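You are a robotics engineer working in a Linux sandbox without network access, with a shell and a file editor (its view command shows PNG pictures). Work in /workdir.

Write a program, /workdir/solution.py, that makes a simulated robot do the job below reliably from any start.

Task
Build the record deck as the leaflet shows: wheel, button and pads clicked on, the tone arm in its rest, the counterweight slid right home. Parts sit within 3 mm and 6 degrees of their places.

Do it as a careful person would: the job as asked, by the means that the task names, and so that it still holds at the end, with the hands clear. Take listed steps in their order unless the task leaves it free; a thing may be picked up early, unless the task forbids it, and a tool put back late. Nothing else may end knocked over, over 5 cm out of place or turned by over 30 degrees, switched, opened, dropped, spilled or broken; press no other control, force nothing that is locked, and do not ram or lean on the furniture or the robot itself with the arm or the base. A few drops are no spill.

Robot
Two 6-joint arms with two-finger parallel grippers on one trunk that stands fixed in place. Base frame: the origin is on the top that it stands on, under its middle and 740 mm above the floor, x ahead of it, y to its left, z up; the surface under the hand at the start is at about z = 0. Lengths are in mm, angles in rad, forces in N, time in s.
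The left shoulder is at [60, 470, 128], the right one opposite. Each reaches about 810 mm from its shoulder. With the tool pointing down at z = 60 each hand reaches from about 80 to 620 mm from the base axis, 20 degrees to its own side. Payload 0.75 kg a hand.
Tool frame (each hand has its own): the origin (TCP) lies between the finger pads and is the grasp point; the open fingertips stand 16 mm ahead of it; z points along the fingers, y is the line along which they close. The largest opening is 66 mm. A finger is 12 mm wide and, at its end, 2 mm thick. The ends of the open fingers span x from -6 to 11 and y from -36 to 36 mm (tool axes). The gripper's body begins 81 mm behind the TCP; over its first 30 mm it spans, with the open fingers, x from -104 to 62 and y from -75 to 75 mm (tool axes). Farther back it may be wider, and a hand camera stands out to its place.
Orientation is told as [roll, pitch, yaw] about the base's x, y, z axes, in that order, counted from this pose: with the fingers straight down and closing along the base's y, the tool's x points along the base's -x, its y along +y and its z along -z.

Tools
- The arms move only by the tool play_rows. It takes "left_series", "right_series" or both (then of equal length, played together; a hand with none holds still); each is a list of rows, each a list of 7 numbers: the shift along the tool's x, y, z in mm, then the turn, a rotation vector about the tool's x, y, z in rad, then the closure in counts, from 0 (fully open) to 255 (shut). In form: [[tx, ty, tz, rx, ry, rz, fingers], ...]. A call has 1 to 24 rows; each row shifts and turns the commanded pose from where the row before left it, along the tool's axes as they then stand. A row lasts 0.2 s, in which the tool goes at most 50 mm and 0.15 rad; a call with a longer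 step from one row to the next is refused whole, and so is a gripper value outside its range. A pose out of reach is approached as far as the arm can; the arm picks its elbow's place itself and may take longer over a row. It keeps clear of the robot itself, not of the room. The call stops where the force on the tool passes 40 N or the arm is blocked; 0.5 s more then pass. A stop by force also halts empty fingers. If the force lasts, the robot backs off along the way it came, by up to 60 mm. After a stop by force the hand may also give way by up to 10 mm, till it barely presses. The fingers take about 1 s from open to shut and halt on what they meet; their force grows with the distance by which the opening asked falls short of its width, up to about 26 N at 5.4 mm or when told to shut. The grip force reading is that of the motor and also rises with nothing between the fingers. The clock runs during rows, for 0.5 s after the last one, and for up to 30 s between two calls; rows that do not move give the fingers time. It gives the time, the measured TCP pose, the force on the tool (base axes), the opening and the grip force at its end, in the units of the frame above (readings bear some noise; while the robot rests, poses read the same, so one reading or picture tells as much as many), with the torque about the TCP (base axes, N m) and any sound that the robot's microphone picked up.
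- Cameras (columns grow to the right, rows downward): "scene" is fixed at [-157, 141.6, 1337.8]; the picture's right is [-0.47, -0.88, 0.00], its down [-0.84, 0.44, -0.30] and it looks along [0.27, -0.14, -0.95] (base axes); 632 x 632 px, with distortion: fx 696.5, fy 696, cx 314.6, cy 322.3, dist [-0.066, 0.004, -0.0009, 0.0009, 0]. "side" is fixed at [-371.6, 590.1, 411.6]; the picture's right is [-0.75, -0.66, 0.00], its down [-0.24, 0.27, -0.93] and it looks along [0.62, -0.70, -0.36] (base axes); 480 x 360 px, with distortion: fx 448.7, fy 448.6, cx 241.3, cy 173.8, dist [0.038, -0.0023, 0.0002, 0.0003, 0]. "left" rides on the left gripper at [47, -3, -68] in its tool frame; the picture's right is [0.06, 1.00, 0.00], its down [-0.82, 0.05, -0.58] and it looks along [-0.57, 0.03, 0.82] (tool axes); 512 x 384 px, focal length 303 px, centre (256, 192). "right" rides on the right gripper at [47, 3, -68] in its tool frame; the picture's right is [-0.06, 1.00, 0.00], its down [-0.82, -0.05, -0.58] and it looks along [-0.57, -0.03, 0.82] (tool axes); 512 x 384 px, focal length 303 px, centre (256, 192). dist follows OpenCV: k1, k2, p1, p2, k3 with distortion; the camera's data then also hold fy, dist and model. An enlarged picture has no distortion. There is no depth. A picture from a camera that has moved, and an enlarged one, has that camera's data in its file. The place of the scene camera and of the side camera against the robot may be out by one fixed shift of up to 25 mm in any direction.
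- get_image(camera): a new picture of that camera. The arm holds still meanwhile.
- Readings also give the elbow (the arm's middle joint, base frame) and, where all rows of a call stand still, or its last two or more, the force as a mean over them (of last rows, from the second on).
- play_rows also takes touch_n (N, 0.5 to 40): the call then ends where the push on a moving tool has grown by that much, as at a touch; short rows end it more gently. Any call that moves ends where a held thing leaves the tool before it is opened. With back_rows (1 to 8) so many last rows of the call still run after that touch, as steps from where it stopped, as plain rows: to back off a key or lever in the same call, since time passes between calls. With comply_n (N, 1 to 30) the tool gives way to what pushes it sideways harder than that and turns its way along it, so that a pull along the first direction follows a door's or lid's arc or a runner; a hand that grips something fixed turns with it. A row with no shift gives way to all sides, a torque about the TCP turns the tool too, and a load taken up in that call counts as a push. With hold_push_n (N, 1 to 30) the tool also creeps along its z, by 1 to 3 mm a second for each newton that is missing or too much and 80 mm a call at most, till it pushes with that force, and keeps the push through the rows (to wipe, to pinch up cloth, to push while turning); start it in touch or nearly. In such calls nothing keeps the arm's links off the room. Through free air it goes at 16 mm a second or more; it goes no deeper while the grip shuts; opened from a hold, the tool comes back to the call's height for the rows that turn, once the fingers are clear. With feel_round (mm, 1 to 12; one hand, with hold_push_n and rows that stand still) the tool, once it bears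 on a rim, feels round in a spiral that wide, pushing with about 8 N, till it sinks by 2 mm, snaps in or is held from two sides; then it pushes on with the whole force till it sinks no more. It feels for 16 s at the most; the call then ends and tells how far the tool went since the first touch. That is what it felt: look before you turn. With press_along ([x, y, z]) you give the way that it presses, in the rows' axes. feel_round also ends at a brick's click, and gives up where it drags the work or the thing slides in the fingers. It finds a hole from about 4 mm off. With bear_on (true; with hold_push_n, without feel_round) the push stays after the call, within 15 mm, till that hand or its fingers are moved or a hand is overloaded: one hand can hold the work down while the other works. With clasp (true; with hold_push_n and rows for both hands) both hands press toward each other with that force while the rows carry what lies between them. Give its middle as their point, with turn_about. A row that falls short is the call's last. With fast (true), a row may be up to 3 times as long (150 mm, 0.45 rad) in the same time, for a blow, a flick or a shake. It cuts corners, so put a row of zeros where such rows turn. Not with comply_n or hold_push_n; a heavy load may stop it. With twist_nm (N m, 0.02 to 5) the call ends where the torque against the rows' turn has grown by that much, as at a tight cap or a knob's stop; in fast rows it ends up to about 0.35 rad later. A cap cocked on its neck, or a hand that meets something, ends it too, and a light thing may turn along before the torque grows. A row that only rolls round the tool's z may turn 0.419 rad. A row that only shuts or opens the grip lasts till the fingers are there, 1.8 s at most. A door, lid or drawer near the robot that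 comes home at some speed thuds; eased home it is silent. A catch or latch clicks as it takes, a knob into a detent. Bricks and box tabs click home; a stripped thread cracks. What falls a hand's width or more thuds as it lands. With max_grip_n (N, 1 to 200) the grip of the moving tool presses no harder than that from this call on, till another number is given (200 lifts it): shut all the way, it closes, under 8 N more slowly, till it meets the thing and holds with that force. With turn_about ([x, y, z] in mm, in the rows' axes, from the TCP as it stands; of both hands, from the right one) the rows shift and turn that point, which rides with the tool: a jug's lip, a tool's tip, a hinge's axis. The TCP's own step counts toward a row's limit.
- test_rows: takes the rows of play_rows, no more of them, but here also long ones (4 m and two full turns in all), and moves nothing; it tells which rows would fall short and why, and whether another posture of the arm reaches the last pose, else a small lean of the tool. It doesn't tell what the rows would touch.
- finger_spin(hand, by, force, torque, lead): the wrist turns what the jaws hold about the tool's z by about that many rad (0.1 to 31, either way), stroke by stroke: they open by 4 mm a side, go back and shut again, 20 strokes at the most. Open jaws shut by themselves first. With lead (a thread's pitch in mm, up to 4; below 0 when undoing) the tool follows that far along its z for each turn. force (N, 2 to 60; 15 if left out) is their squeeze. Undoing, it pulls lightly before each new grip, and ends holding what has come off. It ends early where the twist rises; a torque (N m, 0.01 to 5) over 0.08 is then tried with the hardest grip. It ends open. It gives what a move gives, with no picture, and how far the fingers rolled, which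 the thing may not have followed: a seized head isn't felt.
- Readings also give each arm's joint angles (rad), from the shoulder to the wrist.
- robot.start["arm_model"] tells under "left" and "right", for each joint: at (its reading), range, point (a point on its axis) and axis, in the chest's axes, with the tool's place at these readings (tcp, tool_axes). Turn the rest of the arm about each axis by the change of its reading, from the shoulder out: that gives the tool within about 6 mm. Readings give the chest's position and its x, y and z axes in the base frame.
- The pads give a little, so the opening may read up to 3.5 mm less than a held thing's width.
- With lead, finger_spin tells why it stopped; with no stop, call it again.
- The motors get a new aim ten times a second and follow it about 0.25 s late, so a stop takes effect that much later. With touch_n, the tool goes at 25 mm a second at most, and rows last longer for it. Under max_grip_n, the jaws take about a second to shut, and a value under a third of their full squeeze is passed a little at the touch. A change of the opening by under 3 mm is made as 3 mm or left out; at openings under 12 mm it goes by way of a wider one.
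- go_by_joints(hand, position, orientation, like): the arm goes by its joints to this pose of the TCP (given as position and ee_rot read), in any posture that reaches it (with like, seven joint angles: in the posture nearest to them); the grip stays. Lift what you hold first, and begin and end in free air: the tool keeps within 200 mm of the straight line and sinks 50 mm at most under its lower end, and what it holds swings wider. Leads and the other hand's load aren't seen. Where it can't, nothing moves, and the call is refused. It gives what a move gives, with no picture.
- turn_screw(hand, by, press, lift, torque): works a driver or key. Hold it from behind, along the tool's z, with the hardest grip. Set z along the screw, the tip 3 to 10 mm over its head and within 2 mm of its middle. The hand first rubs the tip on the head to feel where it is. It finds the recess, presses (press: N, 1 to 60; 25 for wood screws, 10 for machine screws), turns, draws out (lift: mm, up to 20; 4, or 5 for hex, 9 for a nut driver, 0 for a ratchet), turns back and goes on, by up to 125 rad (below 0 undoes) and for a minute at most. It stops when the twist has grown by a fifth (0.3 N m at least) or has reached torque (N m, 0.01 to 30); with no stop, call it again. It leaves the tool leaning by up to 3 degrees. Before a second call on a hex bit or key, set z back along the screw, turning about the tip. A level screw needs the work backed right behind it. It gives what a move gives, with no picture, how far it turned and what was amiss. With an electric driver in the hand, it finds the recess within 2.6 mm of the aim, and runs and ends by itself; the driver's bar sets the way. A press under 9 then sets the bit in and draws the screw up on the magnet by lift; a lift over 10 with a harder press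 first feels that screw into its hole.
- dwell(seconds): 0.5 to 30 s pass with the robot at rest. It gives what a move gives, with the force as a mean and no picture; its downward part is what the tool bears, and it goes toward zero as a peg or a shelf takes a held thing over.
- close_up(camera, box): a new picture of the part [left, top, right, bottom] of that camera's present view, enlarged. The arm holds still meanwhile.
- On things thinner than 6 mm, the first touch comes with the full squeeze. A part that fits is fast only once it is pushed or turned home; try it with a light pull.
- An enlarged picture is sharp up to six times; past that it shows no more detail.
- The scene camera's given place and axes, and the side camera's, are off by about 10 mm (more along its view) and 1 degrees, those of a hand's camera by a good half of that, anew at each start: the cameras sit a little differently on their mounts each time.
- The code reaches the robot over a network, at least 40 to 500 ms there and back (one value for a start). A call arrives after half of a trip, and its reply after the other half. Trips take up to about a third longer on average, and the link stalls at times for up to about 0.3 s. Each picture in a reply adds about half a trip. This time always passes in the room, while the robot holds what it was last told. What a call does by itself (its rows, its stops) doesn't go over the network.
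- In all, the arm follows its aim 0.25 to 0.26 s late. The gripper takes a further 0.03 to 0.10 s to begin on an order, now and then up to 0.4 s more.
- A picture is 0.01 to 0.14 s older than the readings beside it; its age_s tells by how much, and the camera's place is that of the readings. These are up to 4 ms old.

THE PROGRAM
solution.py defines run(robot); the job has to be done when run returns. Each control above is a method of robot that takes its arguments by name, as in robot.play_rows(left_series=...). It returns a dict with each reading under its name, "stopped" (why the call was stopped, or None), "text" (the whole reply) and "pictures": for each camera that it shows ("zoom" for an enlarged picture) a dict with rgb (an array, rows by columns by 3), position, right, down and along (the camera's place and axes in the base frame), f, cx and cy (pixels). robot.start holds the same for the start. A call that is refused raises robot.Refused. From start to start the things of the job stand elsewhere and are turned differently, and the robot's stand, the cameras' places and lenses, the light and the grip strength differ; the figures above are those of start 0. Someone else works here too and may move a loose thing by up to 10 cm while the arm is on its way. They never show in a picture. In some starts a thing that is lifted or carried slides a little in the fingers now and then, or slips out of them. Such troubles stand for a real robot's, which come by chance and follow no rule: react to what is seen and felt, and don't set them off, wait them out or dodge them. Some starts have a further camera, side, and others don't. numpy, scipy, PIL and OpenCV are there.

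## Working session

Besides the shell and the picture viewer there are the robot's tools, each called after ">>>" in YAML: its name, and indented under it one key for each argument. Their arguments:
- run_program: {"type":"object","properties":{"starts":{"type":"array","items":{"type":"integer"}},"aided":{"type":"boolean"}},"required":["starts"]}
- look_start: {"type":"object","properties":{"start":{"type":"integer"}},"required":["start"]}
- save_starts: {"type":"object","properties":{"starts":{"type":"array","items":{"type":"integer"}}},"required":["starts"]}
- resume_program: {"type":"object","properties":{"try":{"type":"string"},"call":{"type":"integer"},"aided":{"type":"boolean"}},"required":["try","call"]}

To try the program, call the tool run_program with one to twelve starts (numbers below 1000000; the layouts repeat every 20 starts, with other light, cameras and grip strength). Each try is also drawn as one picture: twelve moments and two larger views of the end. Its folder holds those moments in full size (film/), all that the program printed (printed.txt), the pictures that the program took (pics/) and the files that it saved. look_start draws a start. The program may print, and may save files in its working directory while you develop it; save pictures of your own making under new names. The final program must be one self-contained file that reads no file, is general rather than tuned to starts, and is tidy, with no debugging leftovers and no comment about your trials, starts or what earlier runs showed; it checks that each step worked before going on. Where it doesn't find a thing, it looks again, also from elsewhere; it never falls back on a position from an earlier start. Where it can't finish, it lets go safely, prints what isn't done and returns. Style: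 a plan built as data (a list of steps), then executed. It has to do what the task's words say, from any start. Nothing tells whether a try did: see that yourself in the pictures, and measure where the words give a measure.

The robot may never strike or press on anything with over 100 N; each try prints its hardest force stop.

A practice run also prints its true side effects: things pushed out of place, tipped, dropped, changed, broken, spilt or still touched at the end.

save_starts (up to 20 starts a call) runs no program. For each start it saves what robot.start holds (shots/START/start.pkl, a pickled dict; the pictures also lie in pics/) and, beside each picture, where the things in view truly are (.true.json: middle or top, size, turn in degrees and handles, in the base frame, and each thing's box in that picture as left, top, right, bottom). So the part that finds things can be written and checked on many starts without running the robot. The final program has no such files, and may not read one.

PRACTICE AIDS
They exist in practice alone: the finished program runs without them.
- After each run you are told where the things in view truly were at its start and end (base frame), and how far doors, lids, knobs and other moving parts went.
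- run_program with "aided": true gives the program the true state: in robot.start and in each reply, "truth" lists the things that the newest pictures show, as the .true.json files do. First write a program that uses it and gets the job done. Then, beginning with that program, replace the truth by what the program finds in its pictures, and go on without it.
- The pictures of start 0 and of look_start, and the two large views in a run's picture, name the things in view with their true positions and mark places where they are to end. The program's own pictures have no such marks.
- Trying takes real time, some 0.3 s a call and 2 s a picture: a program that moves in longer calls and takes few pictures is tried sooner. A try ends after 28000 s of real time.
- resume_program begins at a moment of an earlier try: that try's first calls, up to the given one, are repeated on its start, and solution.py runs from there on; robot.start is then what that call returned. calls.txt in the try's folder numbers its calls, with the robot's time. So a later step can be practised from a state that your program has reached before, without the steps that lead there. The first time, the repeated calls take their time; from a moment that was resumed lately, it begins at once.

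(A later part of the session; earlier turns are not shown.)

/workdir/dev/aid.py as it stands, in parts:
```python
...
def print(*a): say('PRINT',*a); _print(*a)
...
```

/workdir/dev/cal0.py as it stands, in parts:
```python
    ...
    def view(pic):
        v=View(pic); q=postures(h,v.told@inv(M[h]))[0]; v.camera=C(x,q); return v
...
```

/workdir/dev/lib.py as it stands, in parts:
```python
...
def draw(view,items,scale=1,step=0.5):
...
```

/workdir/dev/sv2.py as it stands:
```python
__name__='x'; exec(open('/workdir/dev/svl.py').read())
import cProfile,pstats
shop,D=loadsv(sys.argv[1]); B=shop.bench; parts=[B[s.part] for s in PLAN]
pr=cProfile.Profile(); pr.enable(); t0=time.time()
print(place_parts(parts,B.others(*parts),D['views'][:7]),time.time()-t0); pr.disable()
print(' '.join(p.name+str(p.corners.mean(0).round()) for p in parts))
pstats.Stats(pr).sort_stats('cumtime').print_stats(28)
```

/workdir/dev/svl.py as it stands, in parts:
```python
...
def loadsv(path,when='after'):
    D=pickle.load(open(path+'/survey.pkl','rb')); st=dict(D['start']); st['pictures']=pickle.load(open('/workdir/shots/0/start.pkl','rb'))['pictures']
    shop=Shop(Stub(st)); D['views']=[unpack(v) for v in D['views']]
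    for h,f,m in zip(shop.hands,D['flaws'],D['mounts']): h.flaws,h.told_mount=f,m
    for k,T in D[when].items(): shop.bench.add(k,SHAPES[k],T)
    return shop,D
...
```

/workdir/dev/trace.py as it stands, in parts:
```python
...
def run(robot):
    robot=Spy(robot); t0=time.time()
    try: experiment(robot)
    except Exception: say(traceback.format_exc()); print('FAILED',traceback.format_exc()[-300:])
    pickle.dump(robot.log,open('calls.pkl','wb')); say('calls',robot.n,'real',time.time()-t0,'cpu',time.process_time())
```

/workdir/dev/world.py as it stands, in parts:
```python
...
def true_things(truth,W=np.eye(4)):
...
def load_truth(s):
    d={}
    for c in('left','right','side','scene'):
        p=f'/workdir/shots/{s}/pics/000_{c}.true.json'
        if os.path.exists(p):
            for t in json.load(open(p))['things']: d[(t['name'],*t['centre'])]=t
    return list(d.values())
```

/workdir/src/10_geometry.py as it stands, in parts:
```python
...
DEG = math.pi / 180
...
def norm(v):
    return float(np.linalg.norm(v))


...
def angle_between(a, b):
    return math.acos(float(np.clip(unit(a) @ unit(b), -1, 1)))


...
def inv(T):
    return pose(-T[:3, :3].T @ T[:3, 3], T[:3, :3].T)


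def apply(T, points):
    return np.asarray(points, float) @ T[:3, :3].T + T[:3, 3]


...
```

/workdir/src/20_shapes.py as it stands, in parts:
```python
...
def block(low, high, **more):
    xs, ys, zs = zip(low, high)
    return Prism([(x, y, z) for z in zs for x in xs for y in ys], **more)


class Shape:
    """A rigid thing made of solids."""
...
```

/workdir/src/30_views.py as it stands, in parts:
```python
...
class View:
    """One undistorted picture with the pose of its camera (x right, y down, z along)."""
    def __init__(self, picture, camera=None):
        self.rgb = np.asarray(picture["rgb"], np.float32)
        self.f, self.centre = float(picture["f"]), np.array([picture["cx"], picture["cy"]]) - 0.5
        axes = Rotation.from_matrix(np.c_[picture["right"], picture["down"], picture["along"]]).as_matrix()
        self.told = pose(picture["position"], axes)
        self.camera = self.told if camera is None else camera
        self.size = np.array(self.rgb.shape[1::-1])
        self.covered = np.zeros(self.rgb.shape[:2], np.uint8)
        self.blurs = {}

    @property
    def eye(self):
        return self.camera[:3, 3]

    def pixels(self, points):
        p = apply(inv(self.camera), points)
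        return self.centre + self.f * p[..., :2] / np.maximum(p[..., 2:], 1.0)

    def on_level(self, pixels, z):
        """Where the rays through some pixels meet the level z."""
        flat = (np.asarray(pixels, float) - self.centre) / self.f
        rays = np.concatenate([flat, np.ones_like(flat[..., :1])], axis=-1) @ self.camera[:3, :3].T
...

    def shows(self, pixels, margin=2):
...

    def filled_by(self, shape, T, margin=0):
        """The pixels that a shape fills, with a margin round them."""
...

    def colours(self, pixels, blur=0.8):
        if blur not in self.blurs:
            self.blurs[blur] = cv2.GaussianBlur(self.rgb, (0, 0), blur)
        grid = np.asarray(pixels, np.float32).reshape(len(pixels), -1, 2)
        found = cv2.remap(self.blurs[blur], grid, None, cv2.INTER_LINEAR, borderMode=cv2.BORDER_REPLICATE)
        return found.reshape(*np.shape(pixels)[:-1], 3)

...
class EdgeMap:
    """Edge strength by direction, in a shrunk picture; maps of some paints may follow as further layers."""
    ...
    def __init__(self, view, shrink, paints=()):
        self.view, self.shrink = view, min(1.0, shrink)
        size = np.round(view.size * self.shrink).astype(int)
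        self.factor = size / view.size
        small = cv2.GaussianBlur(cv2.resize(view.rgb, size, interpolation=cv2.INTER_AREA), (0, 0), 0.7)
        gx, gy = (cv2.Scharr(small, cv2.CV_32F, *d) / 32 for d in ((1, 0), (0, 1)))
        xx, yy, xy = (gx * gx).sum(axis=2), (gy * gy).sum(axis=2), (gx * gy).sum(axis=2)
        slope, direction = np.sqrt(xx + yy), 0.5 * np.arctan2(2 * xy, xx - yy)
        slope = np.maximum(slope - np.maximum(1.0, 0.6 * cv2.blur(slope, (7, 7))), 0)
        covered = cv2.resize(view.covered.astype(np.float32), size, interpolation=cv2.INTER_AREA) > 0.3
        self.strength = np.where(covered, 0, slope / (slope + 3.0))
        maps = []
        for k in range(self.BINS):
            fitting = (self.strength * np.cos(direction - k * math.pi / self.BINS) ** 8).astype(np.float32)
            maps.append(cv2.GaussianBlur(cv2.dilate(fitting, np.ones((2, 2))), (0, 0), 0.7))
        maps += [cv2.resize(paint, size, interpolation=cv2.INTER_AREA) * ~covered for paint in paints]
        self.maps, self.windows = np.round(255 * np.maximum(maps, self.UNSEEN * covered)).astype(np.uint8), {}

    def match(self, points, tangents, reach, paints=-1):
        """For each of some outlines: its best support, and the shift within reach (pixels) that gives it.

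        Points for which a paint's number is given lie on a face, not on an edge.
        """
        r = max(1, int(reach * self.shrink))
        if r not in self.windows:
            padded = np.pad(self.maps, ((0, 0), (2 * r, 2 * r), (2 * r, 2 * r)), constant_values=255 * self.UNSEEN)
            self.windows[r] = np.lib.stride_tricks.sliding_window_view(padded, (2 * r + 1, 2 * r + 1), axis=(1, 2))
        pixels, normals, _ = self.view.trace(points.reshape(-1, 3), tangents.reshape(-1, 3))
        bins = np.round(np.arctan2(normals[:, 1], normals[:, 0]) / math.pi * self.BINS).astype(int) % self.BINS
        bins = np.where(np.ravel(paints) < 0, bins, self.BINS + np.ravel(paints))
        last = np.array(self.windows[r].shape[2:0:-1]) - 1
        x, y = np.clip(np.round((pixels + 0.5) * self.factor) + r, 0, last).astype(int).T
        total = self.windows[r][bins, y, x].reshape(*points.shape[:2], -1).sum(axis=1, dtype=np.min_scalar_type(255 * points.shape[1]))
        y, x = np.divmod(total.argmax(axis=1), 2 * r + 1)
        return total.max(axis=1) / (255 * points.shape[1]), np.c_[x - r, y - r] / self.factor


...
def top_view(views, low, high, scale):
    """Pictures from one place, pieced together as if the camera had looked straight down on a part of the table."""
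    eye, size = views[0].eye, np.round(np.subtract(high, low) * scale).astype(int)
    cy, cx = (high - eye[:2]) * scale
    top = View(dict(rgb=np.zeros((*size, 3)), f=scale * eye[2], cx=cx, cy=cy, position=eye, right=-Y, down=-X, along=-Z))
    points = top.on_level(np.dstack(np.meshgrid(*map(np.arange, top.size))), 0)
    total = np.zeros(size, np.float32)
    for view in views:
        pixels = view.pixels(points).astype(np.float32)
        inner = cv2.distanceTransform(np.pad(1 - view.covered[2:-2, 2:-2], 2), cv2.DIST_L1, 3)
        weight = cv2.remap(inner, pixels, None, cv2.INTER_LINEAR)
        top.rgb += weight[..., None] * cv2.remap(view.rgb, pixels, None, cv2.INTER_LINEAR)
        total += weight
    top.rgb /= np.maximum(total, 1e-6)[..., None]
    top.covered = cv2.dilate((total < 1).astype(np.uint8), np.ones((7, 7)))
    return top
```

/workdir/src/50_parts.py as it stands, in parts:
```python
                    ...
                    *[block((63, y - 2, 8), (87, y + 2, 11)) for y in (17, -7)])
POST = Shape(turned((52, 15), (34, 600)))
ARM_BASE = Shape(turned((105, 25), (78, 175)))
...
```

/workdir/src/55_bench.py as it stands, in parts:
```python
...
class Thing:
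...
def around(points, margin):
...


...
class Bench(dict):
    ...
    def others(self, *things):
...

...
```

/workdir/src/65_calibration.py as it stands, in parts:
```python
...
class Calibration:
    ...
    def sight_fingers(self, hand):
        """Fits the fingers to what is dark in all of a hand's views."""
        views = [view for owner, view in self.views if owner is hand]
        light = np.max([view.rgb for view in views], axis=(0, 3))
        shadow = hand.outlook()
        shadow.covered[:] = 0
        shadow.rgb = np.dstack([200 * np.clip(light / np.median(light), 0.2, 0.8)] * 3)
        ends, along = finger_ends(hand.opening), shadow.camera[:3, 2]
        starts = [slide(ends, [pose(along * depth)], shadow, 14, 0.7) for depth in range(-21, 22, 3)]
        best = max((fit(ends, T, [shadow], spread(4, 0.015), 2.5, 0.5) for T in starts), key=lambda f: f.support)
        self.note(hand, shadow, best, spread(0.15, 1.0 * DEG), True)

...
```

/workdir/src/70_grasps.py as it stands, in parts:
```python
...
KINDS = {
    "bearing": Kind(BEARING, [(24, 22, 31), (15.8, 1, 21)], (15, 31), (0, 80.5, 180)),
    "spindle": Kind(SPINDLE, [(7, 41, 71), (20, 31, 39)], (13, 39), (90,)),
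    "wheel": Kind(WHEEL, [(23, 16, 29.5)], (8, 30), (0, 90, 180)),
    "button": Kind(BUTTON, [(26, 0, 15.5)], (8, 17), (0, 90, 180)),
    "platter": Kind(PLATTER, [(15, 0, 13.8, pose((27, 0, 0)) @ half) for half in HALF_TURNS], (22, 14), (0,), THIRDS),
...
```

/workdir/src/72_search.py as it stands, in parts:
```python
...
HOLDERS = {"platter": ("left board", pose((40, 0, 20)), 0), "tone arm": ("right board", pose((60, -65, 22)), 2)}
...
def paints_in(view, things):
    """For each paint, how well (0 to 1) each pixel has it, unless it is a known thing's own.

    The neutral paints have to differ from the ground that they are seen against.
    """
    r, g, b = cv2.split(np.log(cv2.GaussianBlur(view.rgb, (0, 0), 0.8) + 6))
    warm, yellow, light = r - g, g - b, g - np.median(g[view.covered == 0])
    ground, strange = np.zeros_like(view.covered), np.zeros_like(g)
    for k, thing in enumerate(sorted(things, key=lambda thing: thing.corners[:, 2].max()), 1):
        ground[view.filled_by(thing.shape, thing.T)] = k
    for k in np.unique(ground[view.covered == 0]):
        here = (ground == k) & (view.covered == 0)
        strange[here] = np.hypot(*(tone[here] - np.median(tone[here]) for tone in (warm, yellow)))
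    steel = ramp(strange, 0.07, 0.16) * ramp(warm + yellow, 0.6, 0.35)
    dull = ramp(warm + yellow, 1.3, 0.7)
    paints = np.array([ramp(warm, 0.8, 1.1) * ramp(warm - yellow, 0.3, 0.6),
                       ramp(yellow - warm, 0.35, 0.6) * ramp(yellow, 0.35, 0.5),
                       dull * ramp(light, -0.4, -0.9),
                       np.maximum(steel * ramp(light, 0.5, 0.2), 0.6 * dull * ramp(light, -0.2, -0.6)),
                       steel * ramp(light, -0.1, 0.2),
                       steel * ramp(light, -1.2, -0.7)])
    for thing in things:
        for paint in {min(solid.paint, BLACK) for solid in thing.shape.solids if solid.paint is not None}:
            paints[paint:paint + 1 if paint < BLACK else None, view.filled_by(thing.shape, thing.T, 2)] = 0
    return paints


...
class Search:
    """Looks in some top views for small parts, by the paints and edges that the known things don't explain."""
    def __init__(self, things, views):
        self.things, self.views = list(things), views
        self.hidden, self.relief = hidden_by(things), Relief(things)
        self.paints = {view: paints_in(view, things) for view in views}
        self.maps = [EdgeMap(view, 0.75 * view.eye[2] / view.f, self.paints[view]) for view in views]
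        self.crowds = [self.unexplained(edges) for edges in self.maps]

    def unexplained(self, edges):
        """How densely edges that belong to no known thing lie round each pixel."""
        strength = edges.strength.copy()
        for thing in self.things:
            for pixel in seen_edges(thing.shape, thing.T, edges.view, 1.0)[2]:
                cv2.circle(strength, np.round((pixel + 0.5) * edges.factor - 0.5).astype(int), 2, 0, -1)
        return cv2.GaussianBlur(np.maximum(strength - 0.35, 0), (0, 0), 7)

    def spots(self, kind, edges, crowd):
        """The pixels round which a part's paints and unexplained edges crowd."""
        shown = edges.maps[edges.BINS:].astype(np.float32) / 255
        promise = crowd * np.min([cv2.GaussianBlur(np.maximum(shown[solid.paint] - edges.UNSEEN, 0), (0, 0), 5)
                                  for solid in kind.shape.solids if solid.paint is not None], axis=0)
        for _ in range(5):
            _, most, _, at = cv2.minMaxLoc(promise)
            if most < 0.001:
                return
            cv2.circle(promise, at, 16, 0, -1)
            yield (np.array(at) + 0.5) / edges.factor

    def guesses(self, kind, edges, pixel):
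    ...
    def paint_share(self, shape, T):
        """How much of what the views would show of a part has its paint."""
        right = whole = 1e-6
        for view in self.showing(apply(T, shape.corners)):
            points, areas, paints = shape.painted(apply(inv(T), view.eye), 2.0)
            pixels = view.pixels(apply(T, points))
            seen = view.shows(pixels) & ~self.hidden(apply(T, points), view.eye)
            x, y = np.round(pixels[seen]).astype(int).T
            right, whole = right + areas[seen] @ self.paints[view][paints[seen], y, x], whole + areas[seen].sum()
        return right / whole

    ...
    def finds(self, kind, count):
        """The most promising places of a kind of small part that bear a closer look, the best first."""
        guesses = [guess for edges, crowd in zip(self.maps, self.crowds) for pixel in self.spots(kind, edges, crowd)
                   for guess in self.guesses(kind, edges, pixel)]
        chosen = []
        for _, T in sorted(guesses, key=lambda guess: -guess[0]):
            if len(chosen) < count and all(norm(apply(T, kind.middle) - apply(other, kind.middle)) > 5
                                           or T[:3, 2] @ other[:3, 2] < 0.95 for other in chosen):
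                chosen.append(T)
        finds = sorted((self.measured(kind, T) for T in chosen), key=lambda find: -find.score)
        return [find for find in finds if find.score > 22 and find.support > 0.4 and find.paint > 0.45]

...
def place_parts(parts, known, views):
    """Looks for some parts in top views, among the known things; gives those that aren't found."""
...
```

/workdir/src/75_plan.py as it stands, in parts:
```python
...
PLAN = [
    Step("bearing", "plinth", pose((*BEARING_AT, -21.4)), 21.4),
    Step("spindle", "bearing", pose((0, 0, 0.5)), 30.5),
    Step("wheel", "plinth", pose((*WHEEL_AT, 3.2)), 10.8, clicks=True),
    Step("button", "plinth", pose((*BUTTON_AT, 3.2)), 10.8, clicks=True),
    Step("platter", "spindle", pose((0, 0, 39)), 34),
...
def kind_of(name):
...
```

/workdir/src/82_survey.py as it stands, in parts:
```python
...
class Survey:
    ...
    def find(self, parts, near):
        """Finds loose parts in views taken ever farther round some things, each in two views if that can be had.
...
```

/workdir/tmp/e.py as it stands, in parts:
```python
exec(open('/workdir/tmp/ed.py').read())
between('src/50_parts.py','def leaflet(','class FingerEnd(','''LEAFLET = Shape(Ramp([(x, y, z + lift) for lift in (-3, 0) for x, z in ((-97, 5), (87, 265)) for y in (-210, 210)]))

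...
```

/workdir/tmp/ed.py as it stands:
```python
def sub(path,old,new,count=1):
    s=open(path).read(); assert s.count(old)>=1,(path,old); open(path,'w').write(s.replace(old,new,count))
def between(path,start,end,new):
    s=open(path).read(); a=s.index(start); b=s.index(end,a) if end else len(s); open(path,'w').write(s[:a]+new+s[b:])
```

```bash
cd /workdir; free -m; cat /sys/fs/cgroup/memory.max /sys/fs/cgroup/memory.peak /sys/fs/cgroup/memory.events 2>/dev/null; tail -n 5 runs/037_start52/printed.txt runs/037_start58/printed.txt | cut -c1-300; tail -n 3 runs/037_start52/calls.txt | cut -c1-200; dmesg 2>/dev/null | tail -5
/usr/bin/env python3 - <<'E'
import resource,sys,subprocess
subprocess.run('python3 dev/sv2.py runs/036_start41 | head -1',shell=True,cwd='/workdir'); print(resource.getrusage(resource.RUSAGE_CHILDREN).ru_maxrss/1024,'MB')
E
```

```text
               total        used        free      shared  buff/cache   available
Mem:            3984         292        3753          13         125        3691
Swap:              0           0           0
==> runs/037_start52/printed.txt <==

==> runs/037_start58/printed.txt <==
65 77.5 s close_up
66 77.7 s close_up
67 77.9 s close_up
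[] 22.071717500686646
614.2109375 MB
```

```bash
cd /workdir && python3 - <<'E'
exec(open('/workdir/tmp/ed.py').read())
p='src/30_views.py'
sub(p,'self.rgb = np.asarray(picture["rgb"], np.float32)','self.rgb = np.asarray(picture["rgb"])')
sub(p,'''        self.blurs = {}
''','')
sub(p,'''    def colours(self, pixels, blur=0.8):
        if blur not in self.blurs:
            self.blurs[blur] = cv2.GaussianBlur(self.rgb, (0, 0), blur)
''','''    @functools.lru_cache(14)
    def blurred(self, blur):
        return cv2.GaussianBlur(np.float32(self.rgb), (0, 0), blur)

    def colours(self, pixels, blur=0.8):
''')
sub(p,'cv2.remap(self.blurs[blur], grid','cv2.remap(self.blurred(blur), grid')
sub(p,'cv2.resize(view.rgb, size,','cv2.resize(np.float32(view.rgb), size,')
sub(p,'''        total = self.windows[r][bins, y, x].reshape(*points.shape[:2], -1).sum(axis=1, dtype=np.min_scalar_type(255 * points.shape[1]))
''','''        kind = np.min_scalar_type(255 * points.shape[1])
        total = np.array([self.windows[r][tuple(places)].sum(axis=0, dtype=kind).ravel()
                          for places in np.reshape([bins, y, x], (3, *points.shape[:2])).swapaxes(0, 1)])
''')
sub(p,'''    top = View(dict(rgb=np.zeros((*size, 3)), f''','''    top = View(dict(rgb=np.zeros((*size, 3), np.float32), f''')
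sub(p,'''    top.rgb /= np.maximum(total, 1e-6)[..., None]
''','''    top.rgb = np.round(top.rgb / np.maximum(total, 1e-6)[..., None]).astype(np.uint8)
''')
sub(p,'cv2.remap(view.rgb, pixels, None','cv2.remap(np.float32(view.rgb), pixels, None')
sub('src/65_calibration.py','light = np.max([view.rgb for view in views], axis=(0, 3))','light = np.max([view.rgb for view in views], axis=(0, 3)).astype(float)')
p='src/72_search.py'
sub(p,'np.log(cv2.GaussianBlur(view.rgb, (0, 0), 0.8) + 6)','np.log(view.blurred(0.8) + 6)')
sub(p,'''        self.paints = {view: paints_in(view, things) for view in views}
        self.maps = [EdgeMap(view, 0.75 * view.eye[2] / view.f, self.paints[view]) for view in views]
        self.crowds = [self.unexplained(edges) for edges in self.maps]
''','''        self.maps = {view: EdgeMap(view, 0.75 * view.eye[2] / view.f, paints_in(view, things)) for view in views}
        self.crowds = {edges: self.unexplained(edges) for edges in self.maps.values()}
''')
sub(p,'for edges, crowd in zip(self.maps, self.crowds) for','for edges, crowd in self.crowds.items() for')
sub(p,'''            x, y = np.round(pixels[seen]).astype(int).T
            right, whole = right + areas[seen] @ self.paints[view][paints[seen], y, x], whole + areas[seen].sum()
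''','''            x, y = ((pixels[seen] + 0.5) * self.maps[view].factor).astype(int).T
            right += areas[seen] @ self.maps[view].maps[EdgeMap.BINS + paints[seen], y, x] / 255
            whole += areas[seen].sum()
''')
E
cat > dev/sv3.py <<'E'
# usage: sv3.py run kind x y : shows the views round a place with paint and the finds
__name__='x'; exec(open('/workdir/dev/svl.py').read())
shop,D=loadsv(sys.argv[1]); B=shop.bench; name=sys.argv[2]; K=kind_of(name); c=np.array([float(sys.argv[3]),float(sys.argv[4]),15])
views=[v for v in D['views'] if v.shows(v.pixels(around(c,20))).any()]; known=[t for t in B.values() if t.name not in(name,'unseen')]
S=Search(known,views); _m=S.measured; L=[]
def m(*a,**k): f=_m(*a,**k); L.append(f); return f
S.measured=m; S.finds(K,8)
for f in L: print(apply(f.T,K.middle).round(),f.T[:3,2].round(2),'%.0f s%.2f p%.2f'%(f.score,f.support,f.paint))
best=max(L,key=lambda f:f.score-norm(apply(f.T,K.middle)-c)); ims=[]
for v in views[:5]:
    x,y=v.pixels(c); crop=lambda im:cv2.warpAffine(im,np.array([[1.5,0,150-1.5*x],[0,1.5,150-1.5*y]]),(300,300))
    P=paints_in(v,known)[K.shape.solids[0].paint]
    ims.append(np.vstack([crop(v.rgb[:,:,::-1].copy()),crop(draw(v,[(K.shape,best.T)])),crop(np.dstack([(P*255).astype(np.uint8)]*3))]))
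    print([v.on_level(p,15)[:2].round() for p in S.spots(K,S.maps[v],S.crowds[S.maps[v]])])
cv2.imwrite('tmp/o.png',np.hstack(ims))
E
python3 dev/sv3.py runs/037_start59 spindle 536 -247 && cp tmp/o.png tmp/o1.png; python3 dev/sv3.py runs/037_start48 spindle 300 -172; python3 - <<'E'
import cv2,numpy as np
a,b=cv2.imread('/workdir/tmp/o1.png'),cv2.imread('/workdir/tmp/o.png'); im=np.hstack([a,b]); k=min(1,1536/im.shape[1]); cv2.imwrite('/workdir/tmp/o.png',cv2.resize(im,None,fx=k,fy=k,interpolation=cv2.INTER_AREA))
E
```

```text
[ 536. -242.   11.] [0.97 0.25 0.  ] 37 s0.32 p0.65
[ 532. -242.   12.] [-0.99 -0.12  0.03] 30 s0.31 p0.66
[ 529. -239.   21.] [0.74 0.3  0.59] -27 s0.18 p0.47
[ 525. -238.   27.] [-0.52 -0.35 -0.78] -25 s0.18 p0.41
[ 526. -241.   34.] [-0.01  0.01  1.  ] -21 s0.19 p0.47
[ 528. -244.   31.] [ 0.64 -0.01  0.77] -0 s0.25 p0.48
[ 525. -243.   29.] [-0.43 -0.18 -0.88] -27 s0.18 p0.45
[ 541. -588.   23.] [ 0.16 -0.74 -0.65] 21 s0.45 p0.48
[array([ 535., -241.]), array([ 514., -245.]), array([ 555., -238.]), array([232., -13.]), array([ 494., -248.])]
[array([ 533., -241.]), array([ 513., -245.]), array([ 554., -237.]), array([ 493., -246.]), array([ 447., -237.])]
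[array([ 534., -242.]), array([ 626., -609.]), array([ 546., -602.]), array([ 627., -579.]), array([ 548., -582.])]
[ 300. -185.   38.] [-0.01  1.   -0.04] 8 s0.28 p0.34
[ 300. -180.   36.] [ 0.   -0.01  1.  ] 16 s0.31 p0.40
[ 300. -185.   39.] [-0.01 -1.    0.03] 6 s0.28 p0.36
[ 300. -172.   32.] [-0.02  0.65  0.76] 58 s0.40 p0.46
[ 202. -105.   66.] [-0.19  0.53 -0.82] 1 s0.27 p0.56
[ 303. -177.   41.] [-0.23  0.97  0.08] 5 s0.27 p0.33
[ 205. -107.   68.] [ 0.17 -0.45  0.88] -0 s0.25 p0.49
[ 299. -172.   34.] [-0.03  0.07  1.  ] 27 s0.35 p0.42
[array([ 301., -160.]), array([ 300., -139.]), array([ 300., -180.]), array([ 361., -401.]), array([ 381., -399.])]
[array([ 301., -164.]), array([ 302., -132.]), array([189., -67.]), array([ 387., -300.]), array([ 433., -207.])]
[array([ 308., -148.]), array([ 304., -169.]), array([ 299., -189.]), array([ 169., -435.]), array([ 261., -409.])]
[array([ 293., -159.]), array([ 285., -122.]), array([ 425., -351.]), array([ 424., -395.]), array([ 427., -282.])]
```

View /workdir/tmp/o.png

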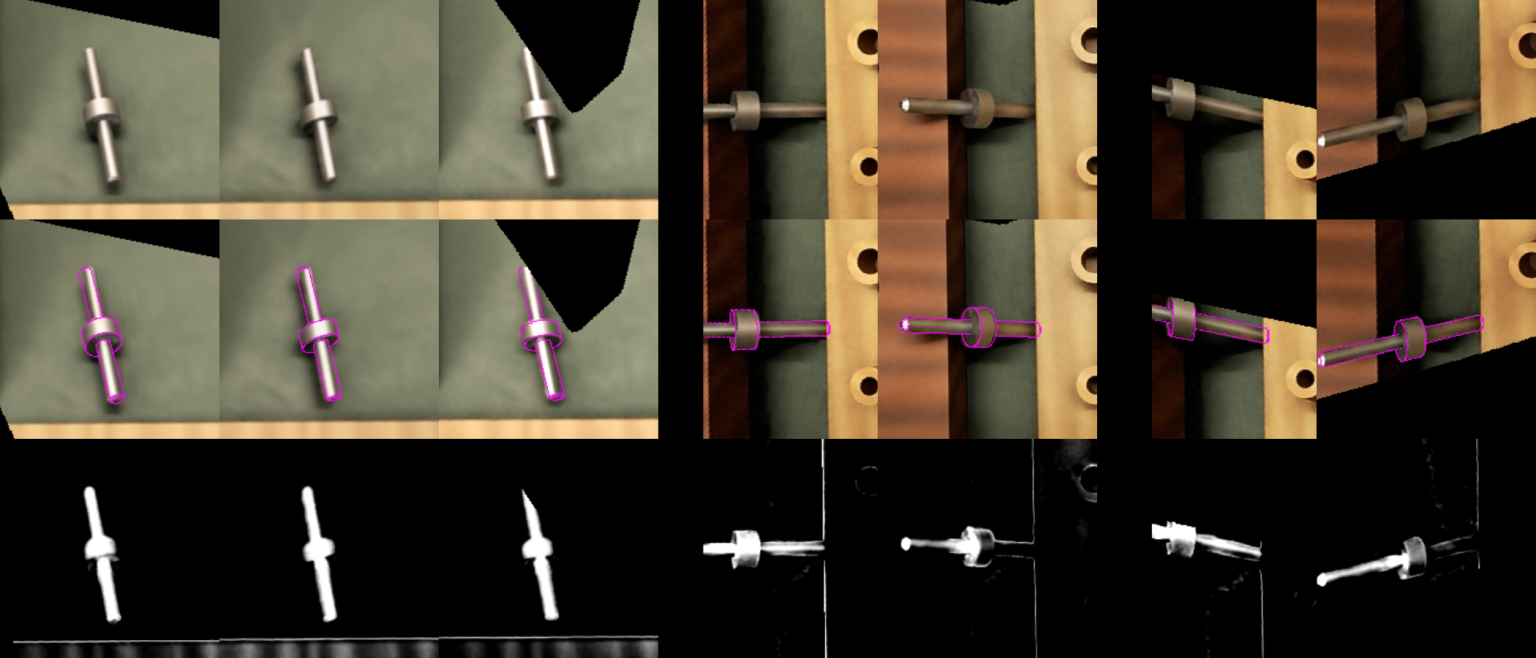

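```bash
cd /workdir && python3 - <<'E'
exec(open('/workdir/tmp/ed.py').read())
p='src/72_search.py'
sub(p,'''            cv2.circle(promise, at, 16, 0, -1)
            yield (np.array(at) + 0.5) / edges.factor
''','''            cv2.circle(promise, at, 16, 0, -1)
            yield (np.array(at) + 0.5) / edges.factor
''')
sub(p,'''        return cv2.GaussianBlur(np.maximum(strength - 0.35, 0), (0, 0), 7)''','''        strength *= cv2.resize(np.uint8(edges.view.filled_by(TABLE, np.eye(4))), strength.shape[::-1])
        return cv2.GaussianBlur(np.maximum(strength - 0.35, 0), (0, 0), 7)''')
sub(p,'''How densely edges that belong to no known thing lie round each pixel.''','''How densely edges on the table that belong to no known thing lie round each pixel.''')
sub(p,"if find.score > 22 and find.support > 0.4 and find.paint > 0.45]","if find.score > 22 and find.support > 0.3 and find.paint > 0.38]")
sub('src/50_parts.py','POST = Shape(','TABLE = Shape(block((-100, -545, -1), (780, 545, 0)))\nPOST = Shape(')
E
cat > dev/sv4.py <<'E'
__name__='x'; exec(open('/workdir/dev/svl.py').read())
import resource
_ar=Search.at_rest
def ar(s,kind,f): T=_ar(s,kind,f); TR.append((NM[kind],f,T is not f.T)); return T
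Search.at_rest=ar; NM={v:k for k,v in KINDS.items()}
for path in sys.argv[1:]:
    shop,D=loadsv(path); B=shop.bench; TR=[]; t0=time.time()
    parts=[B.get(s.part) or Thing(s.part,kind_of(s.part).shape,None) for s in PLAN]; known=B.others(*parts,B.get('unseen')); views=D['views'][:11]
    miss=place_parts(parts,known,views); t1=time.time()-t0
    th=true_things(load_truth(int(path.split('start')[1])%20)); W=B['plinth'].T@inv(th['plinth'].T)
    err={p.name:min(norm(apply(p.T,kind_of(p.name).middle)-apply(W@t.T,kind_of(p.name).middle)) for n,t in th.items() if n[:5]==p.name[:5] or n[:3]==p.name[:3]=='pad') for p in parts if p not in miss}
    print(path[5:],'miss',[p.name for p in miss],'%.0fs'%t1,'err',{k:round(e,1) for k,e in err.items() if e>2.5},'tilt',{p.name:round(angle_between(p.T[:3,2],Z)/DEG) for p in parts if p not in miss and p.T[2,2]<.999})
    print('   true ',' '.join('%s %.0f/%.0f/%.0f%s'%(k[:3],f.score,100*f.support,100*f.paint,'' if r else '!') for k,f,r in TR))
    S=Search(known+[p for p in parts if p not in miss],views); _m=S.measured; out=[]
    for k,K in KINDS.items():
        if k in HOLDERS: continue
        L=[]; S.measured=lambda *a,**kw:(L.append(_m(*a,**kw)),L[-1])[1]; S.finds(K,8)
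        L=[f for f in L if f.paint>.25]
        if L: f=max(L,key=lambda f:f.score); out.append('%s %.0f/%.0f/%.0f'%(k[:3],f.score,100*f.support,100*f.paint))
    print('   false',' '.join(out))
    pickle.dump({**D,'views':[],'after':{t.name:t.T for t in known+[p for p in parts if p not in miss]}},open('tmp/bench%s.pkl'%path.split('start')[1],'wb'))
print(resource.getrusage(resource.RUSAGE_SELF).ru_maxrss/1024,'MB')
E
(python3 dev/sv4.py runs/036_start41 runs/037_start4{3,4,5} > tmp/a.txt 2>&1 &  python3 dev/sv4.py runs/037_start{48,51,55,59} > tmp/b.txt 2>&1; wait); cat tmp/a.txt tmp/b.txt
```

```text
036_start41 miss [] 32s err {} tilt {'bearing': 80, 'wheel': 89, 'pillar': 92, 'weight': 90}
   true  pad 196/68/92 pad 148/60/92 res 140/50/73 pad 138/66/92 spi 137/60/63 pil 120/58/86 whe 119/65/83 but 107/44/86 wei 96/52/75 bea 76/44/81
   false spi 0/26/50 whe 7/31/38 res 32/35/67 pil -20/17/37
037_start43 miss [] 35s err {} tilt {'wheel': 99, 'button': 180, 'pillar': 35, 'weight': 91}
   true  pil 262/65/96 pad 240/65/83 pad 212/72/84 pad 196/60/91 res 170/57/64 bea 158/68/95 but 144/61/79 whe 135/63/89 spi 107/68/60 wei 132/67/65
   false spi 5/31/65 whe -2/24/42 but -20/16/50 res 18/29/56 pil -47/12/56
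037_start44 miss [] 28s err {} tilt {'bearing': 80, 'spindle': 91, 'wheel': 90, 'button': 180, 'weight': 180}
   true  whe 239/58/84 pil 225/52/67 pad 183/63/88 res 161/54/75 bea 134/46/81 pad 123/63/92 pad 120/62/91 but 84/57/91 wei 83/63/61 spi 61/46/64
   false spi 11/38/63 whe -20/14/34 but 18/33/59 res 10/31/47 pil -7/22/63
037_start45 miss [] 52s err {} tilt {'spindle': 91, 'wheel': 90, 'button': 180}
   true  bea 258/62/92 whe 226/63/86 but 202/57/79 pad 157/63/91 pil 149/62/65 pad 134/65/92 spi 116/41/66 pad 107/58/95 wei 56/59/51 res 110/52/63
   false spi 4/30/64 whe -13/16/32 but 8/35/29 res 38/38/68 pil 0/0/100 wei 2/28/27
644.9765625 MB
037_start48 miss [] 58s err {} tilt {'spindle': 38, 'wheel': 89, 'rest': 180, 'pillar': 96, 'weight': 90}
   true  whe 164/70/87 pad 154/58/90 pad 146/59/88 wei 140/55/77 pil 128/80/85 bea 125/67/92 but 115/55/77 pad 115/53/91 res 78/40/54 spi 58/40/46
   false bea 17/43/93 spi 7/32/51 whe 4/27/41 but 4/32/40 pad 0/0/100 res -7/22/27 pil 4/28/93 wei 57/71/96
037_start51 miss [] 32s err {} tilt {'wheel': 101, 'pad 3': 39, 'pillar': 96, 'weight': 90}
   true  pad 286/68/93 pad 226/68/94 pil 201/66/78 res 196/69/78 pad 187/63/95 spi 169/72/75 whe 167/70/91 bea 150/71/68 but 120/58/90 wei 90/63/77
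   false spi 11/35/35 but -5/19/26 res 27/36/55 pil 7/27/73
037_start55 miss [] 32s err {} tilt {'wheel': 91, 'pad 1': 26, 'pillar': 34, 'weight': 90}
   true  pil 206/56/96 but 193/53/82 pad 187/55/94 spi 168/64/72 res 167/57/70 pad 165/66/92 pad 162/59/92 whe 136/59/85 wei 119/53/79 bea 73/69/50
   false bea 13/49/80 spi -38/14/36 whe 37/38/97 but -10/19/29 res 36/37/69 pil -1/25/66 wei 52/78/86
037_start59 miss [] 39s err {} tilt {'bearing': 80, 'spindle': 90, 'wheel': 90, 'button': 180, 'weight': 90}
   true  pad 232/71/92 pad 217/68/93 whe 206/53/81 pil 181/58/53 but 178/59/81 bea 160/49/79 pad 155/62/92 res 136/53/69 wei 96/61/74 spi 30/33/64
   false spi -12/15/32 but 9/34/43 res 33/53/86 pil -18/19/51
654.83984375 MB
```

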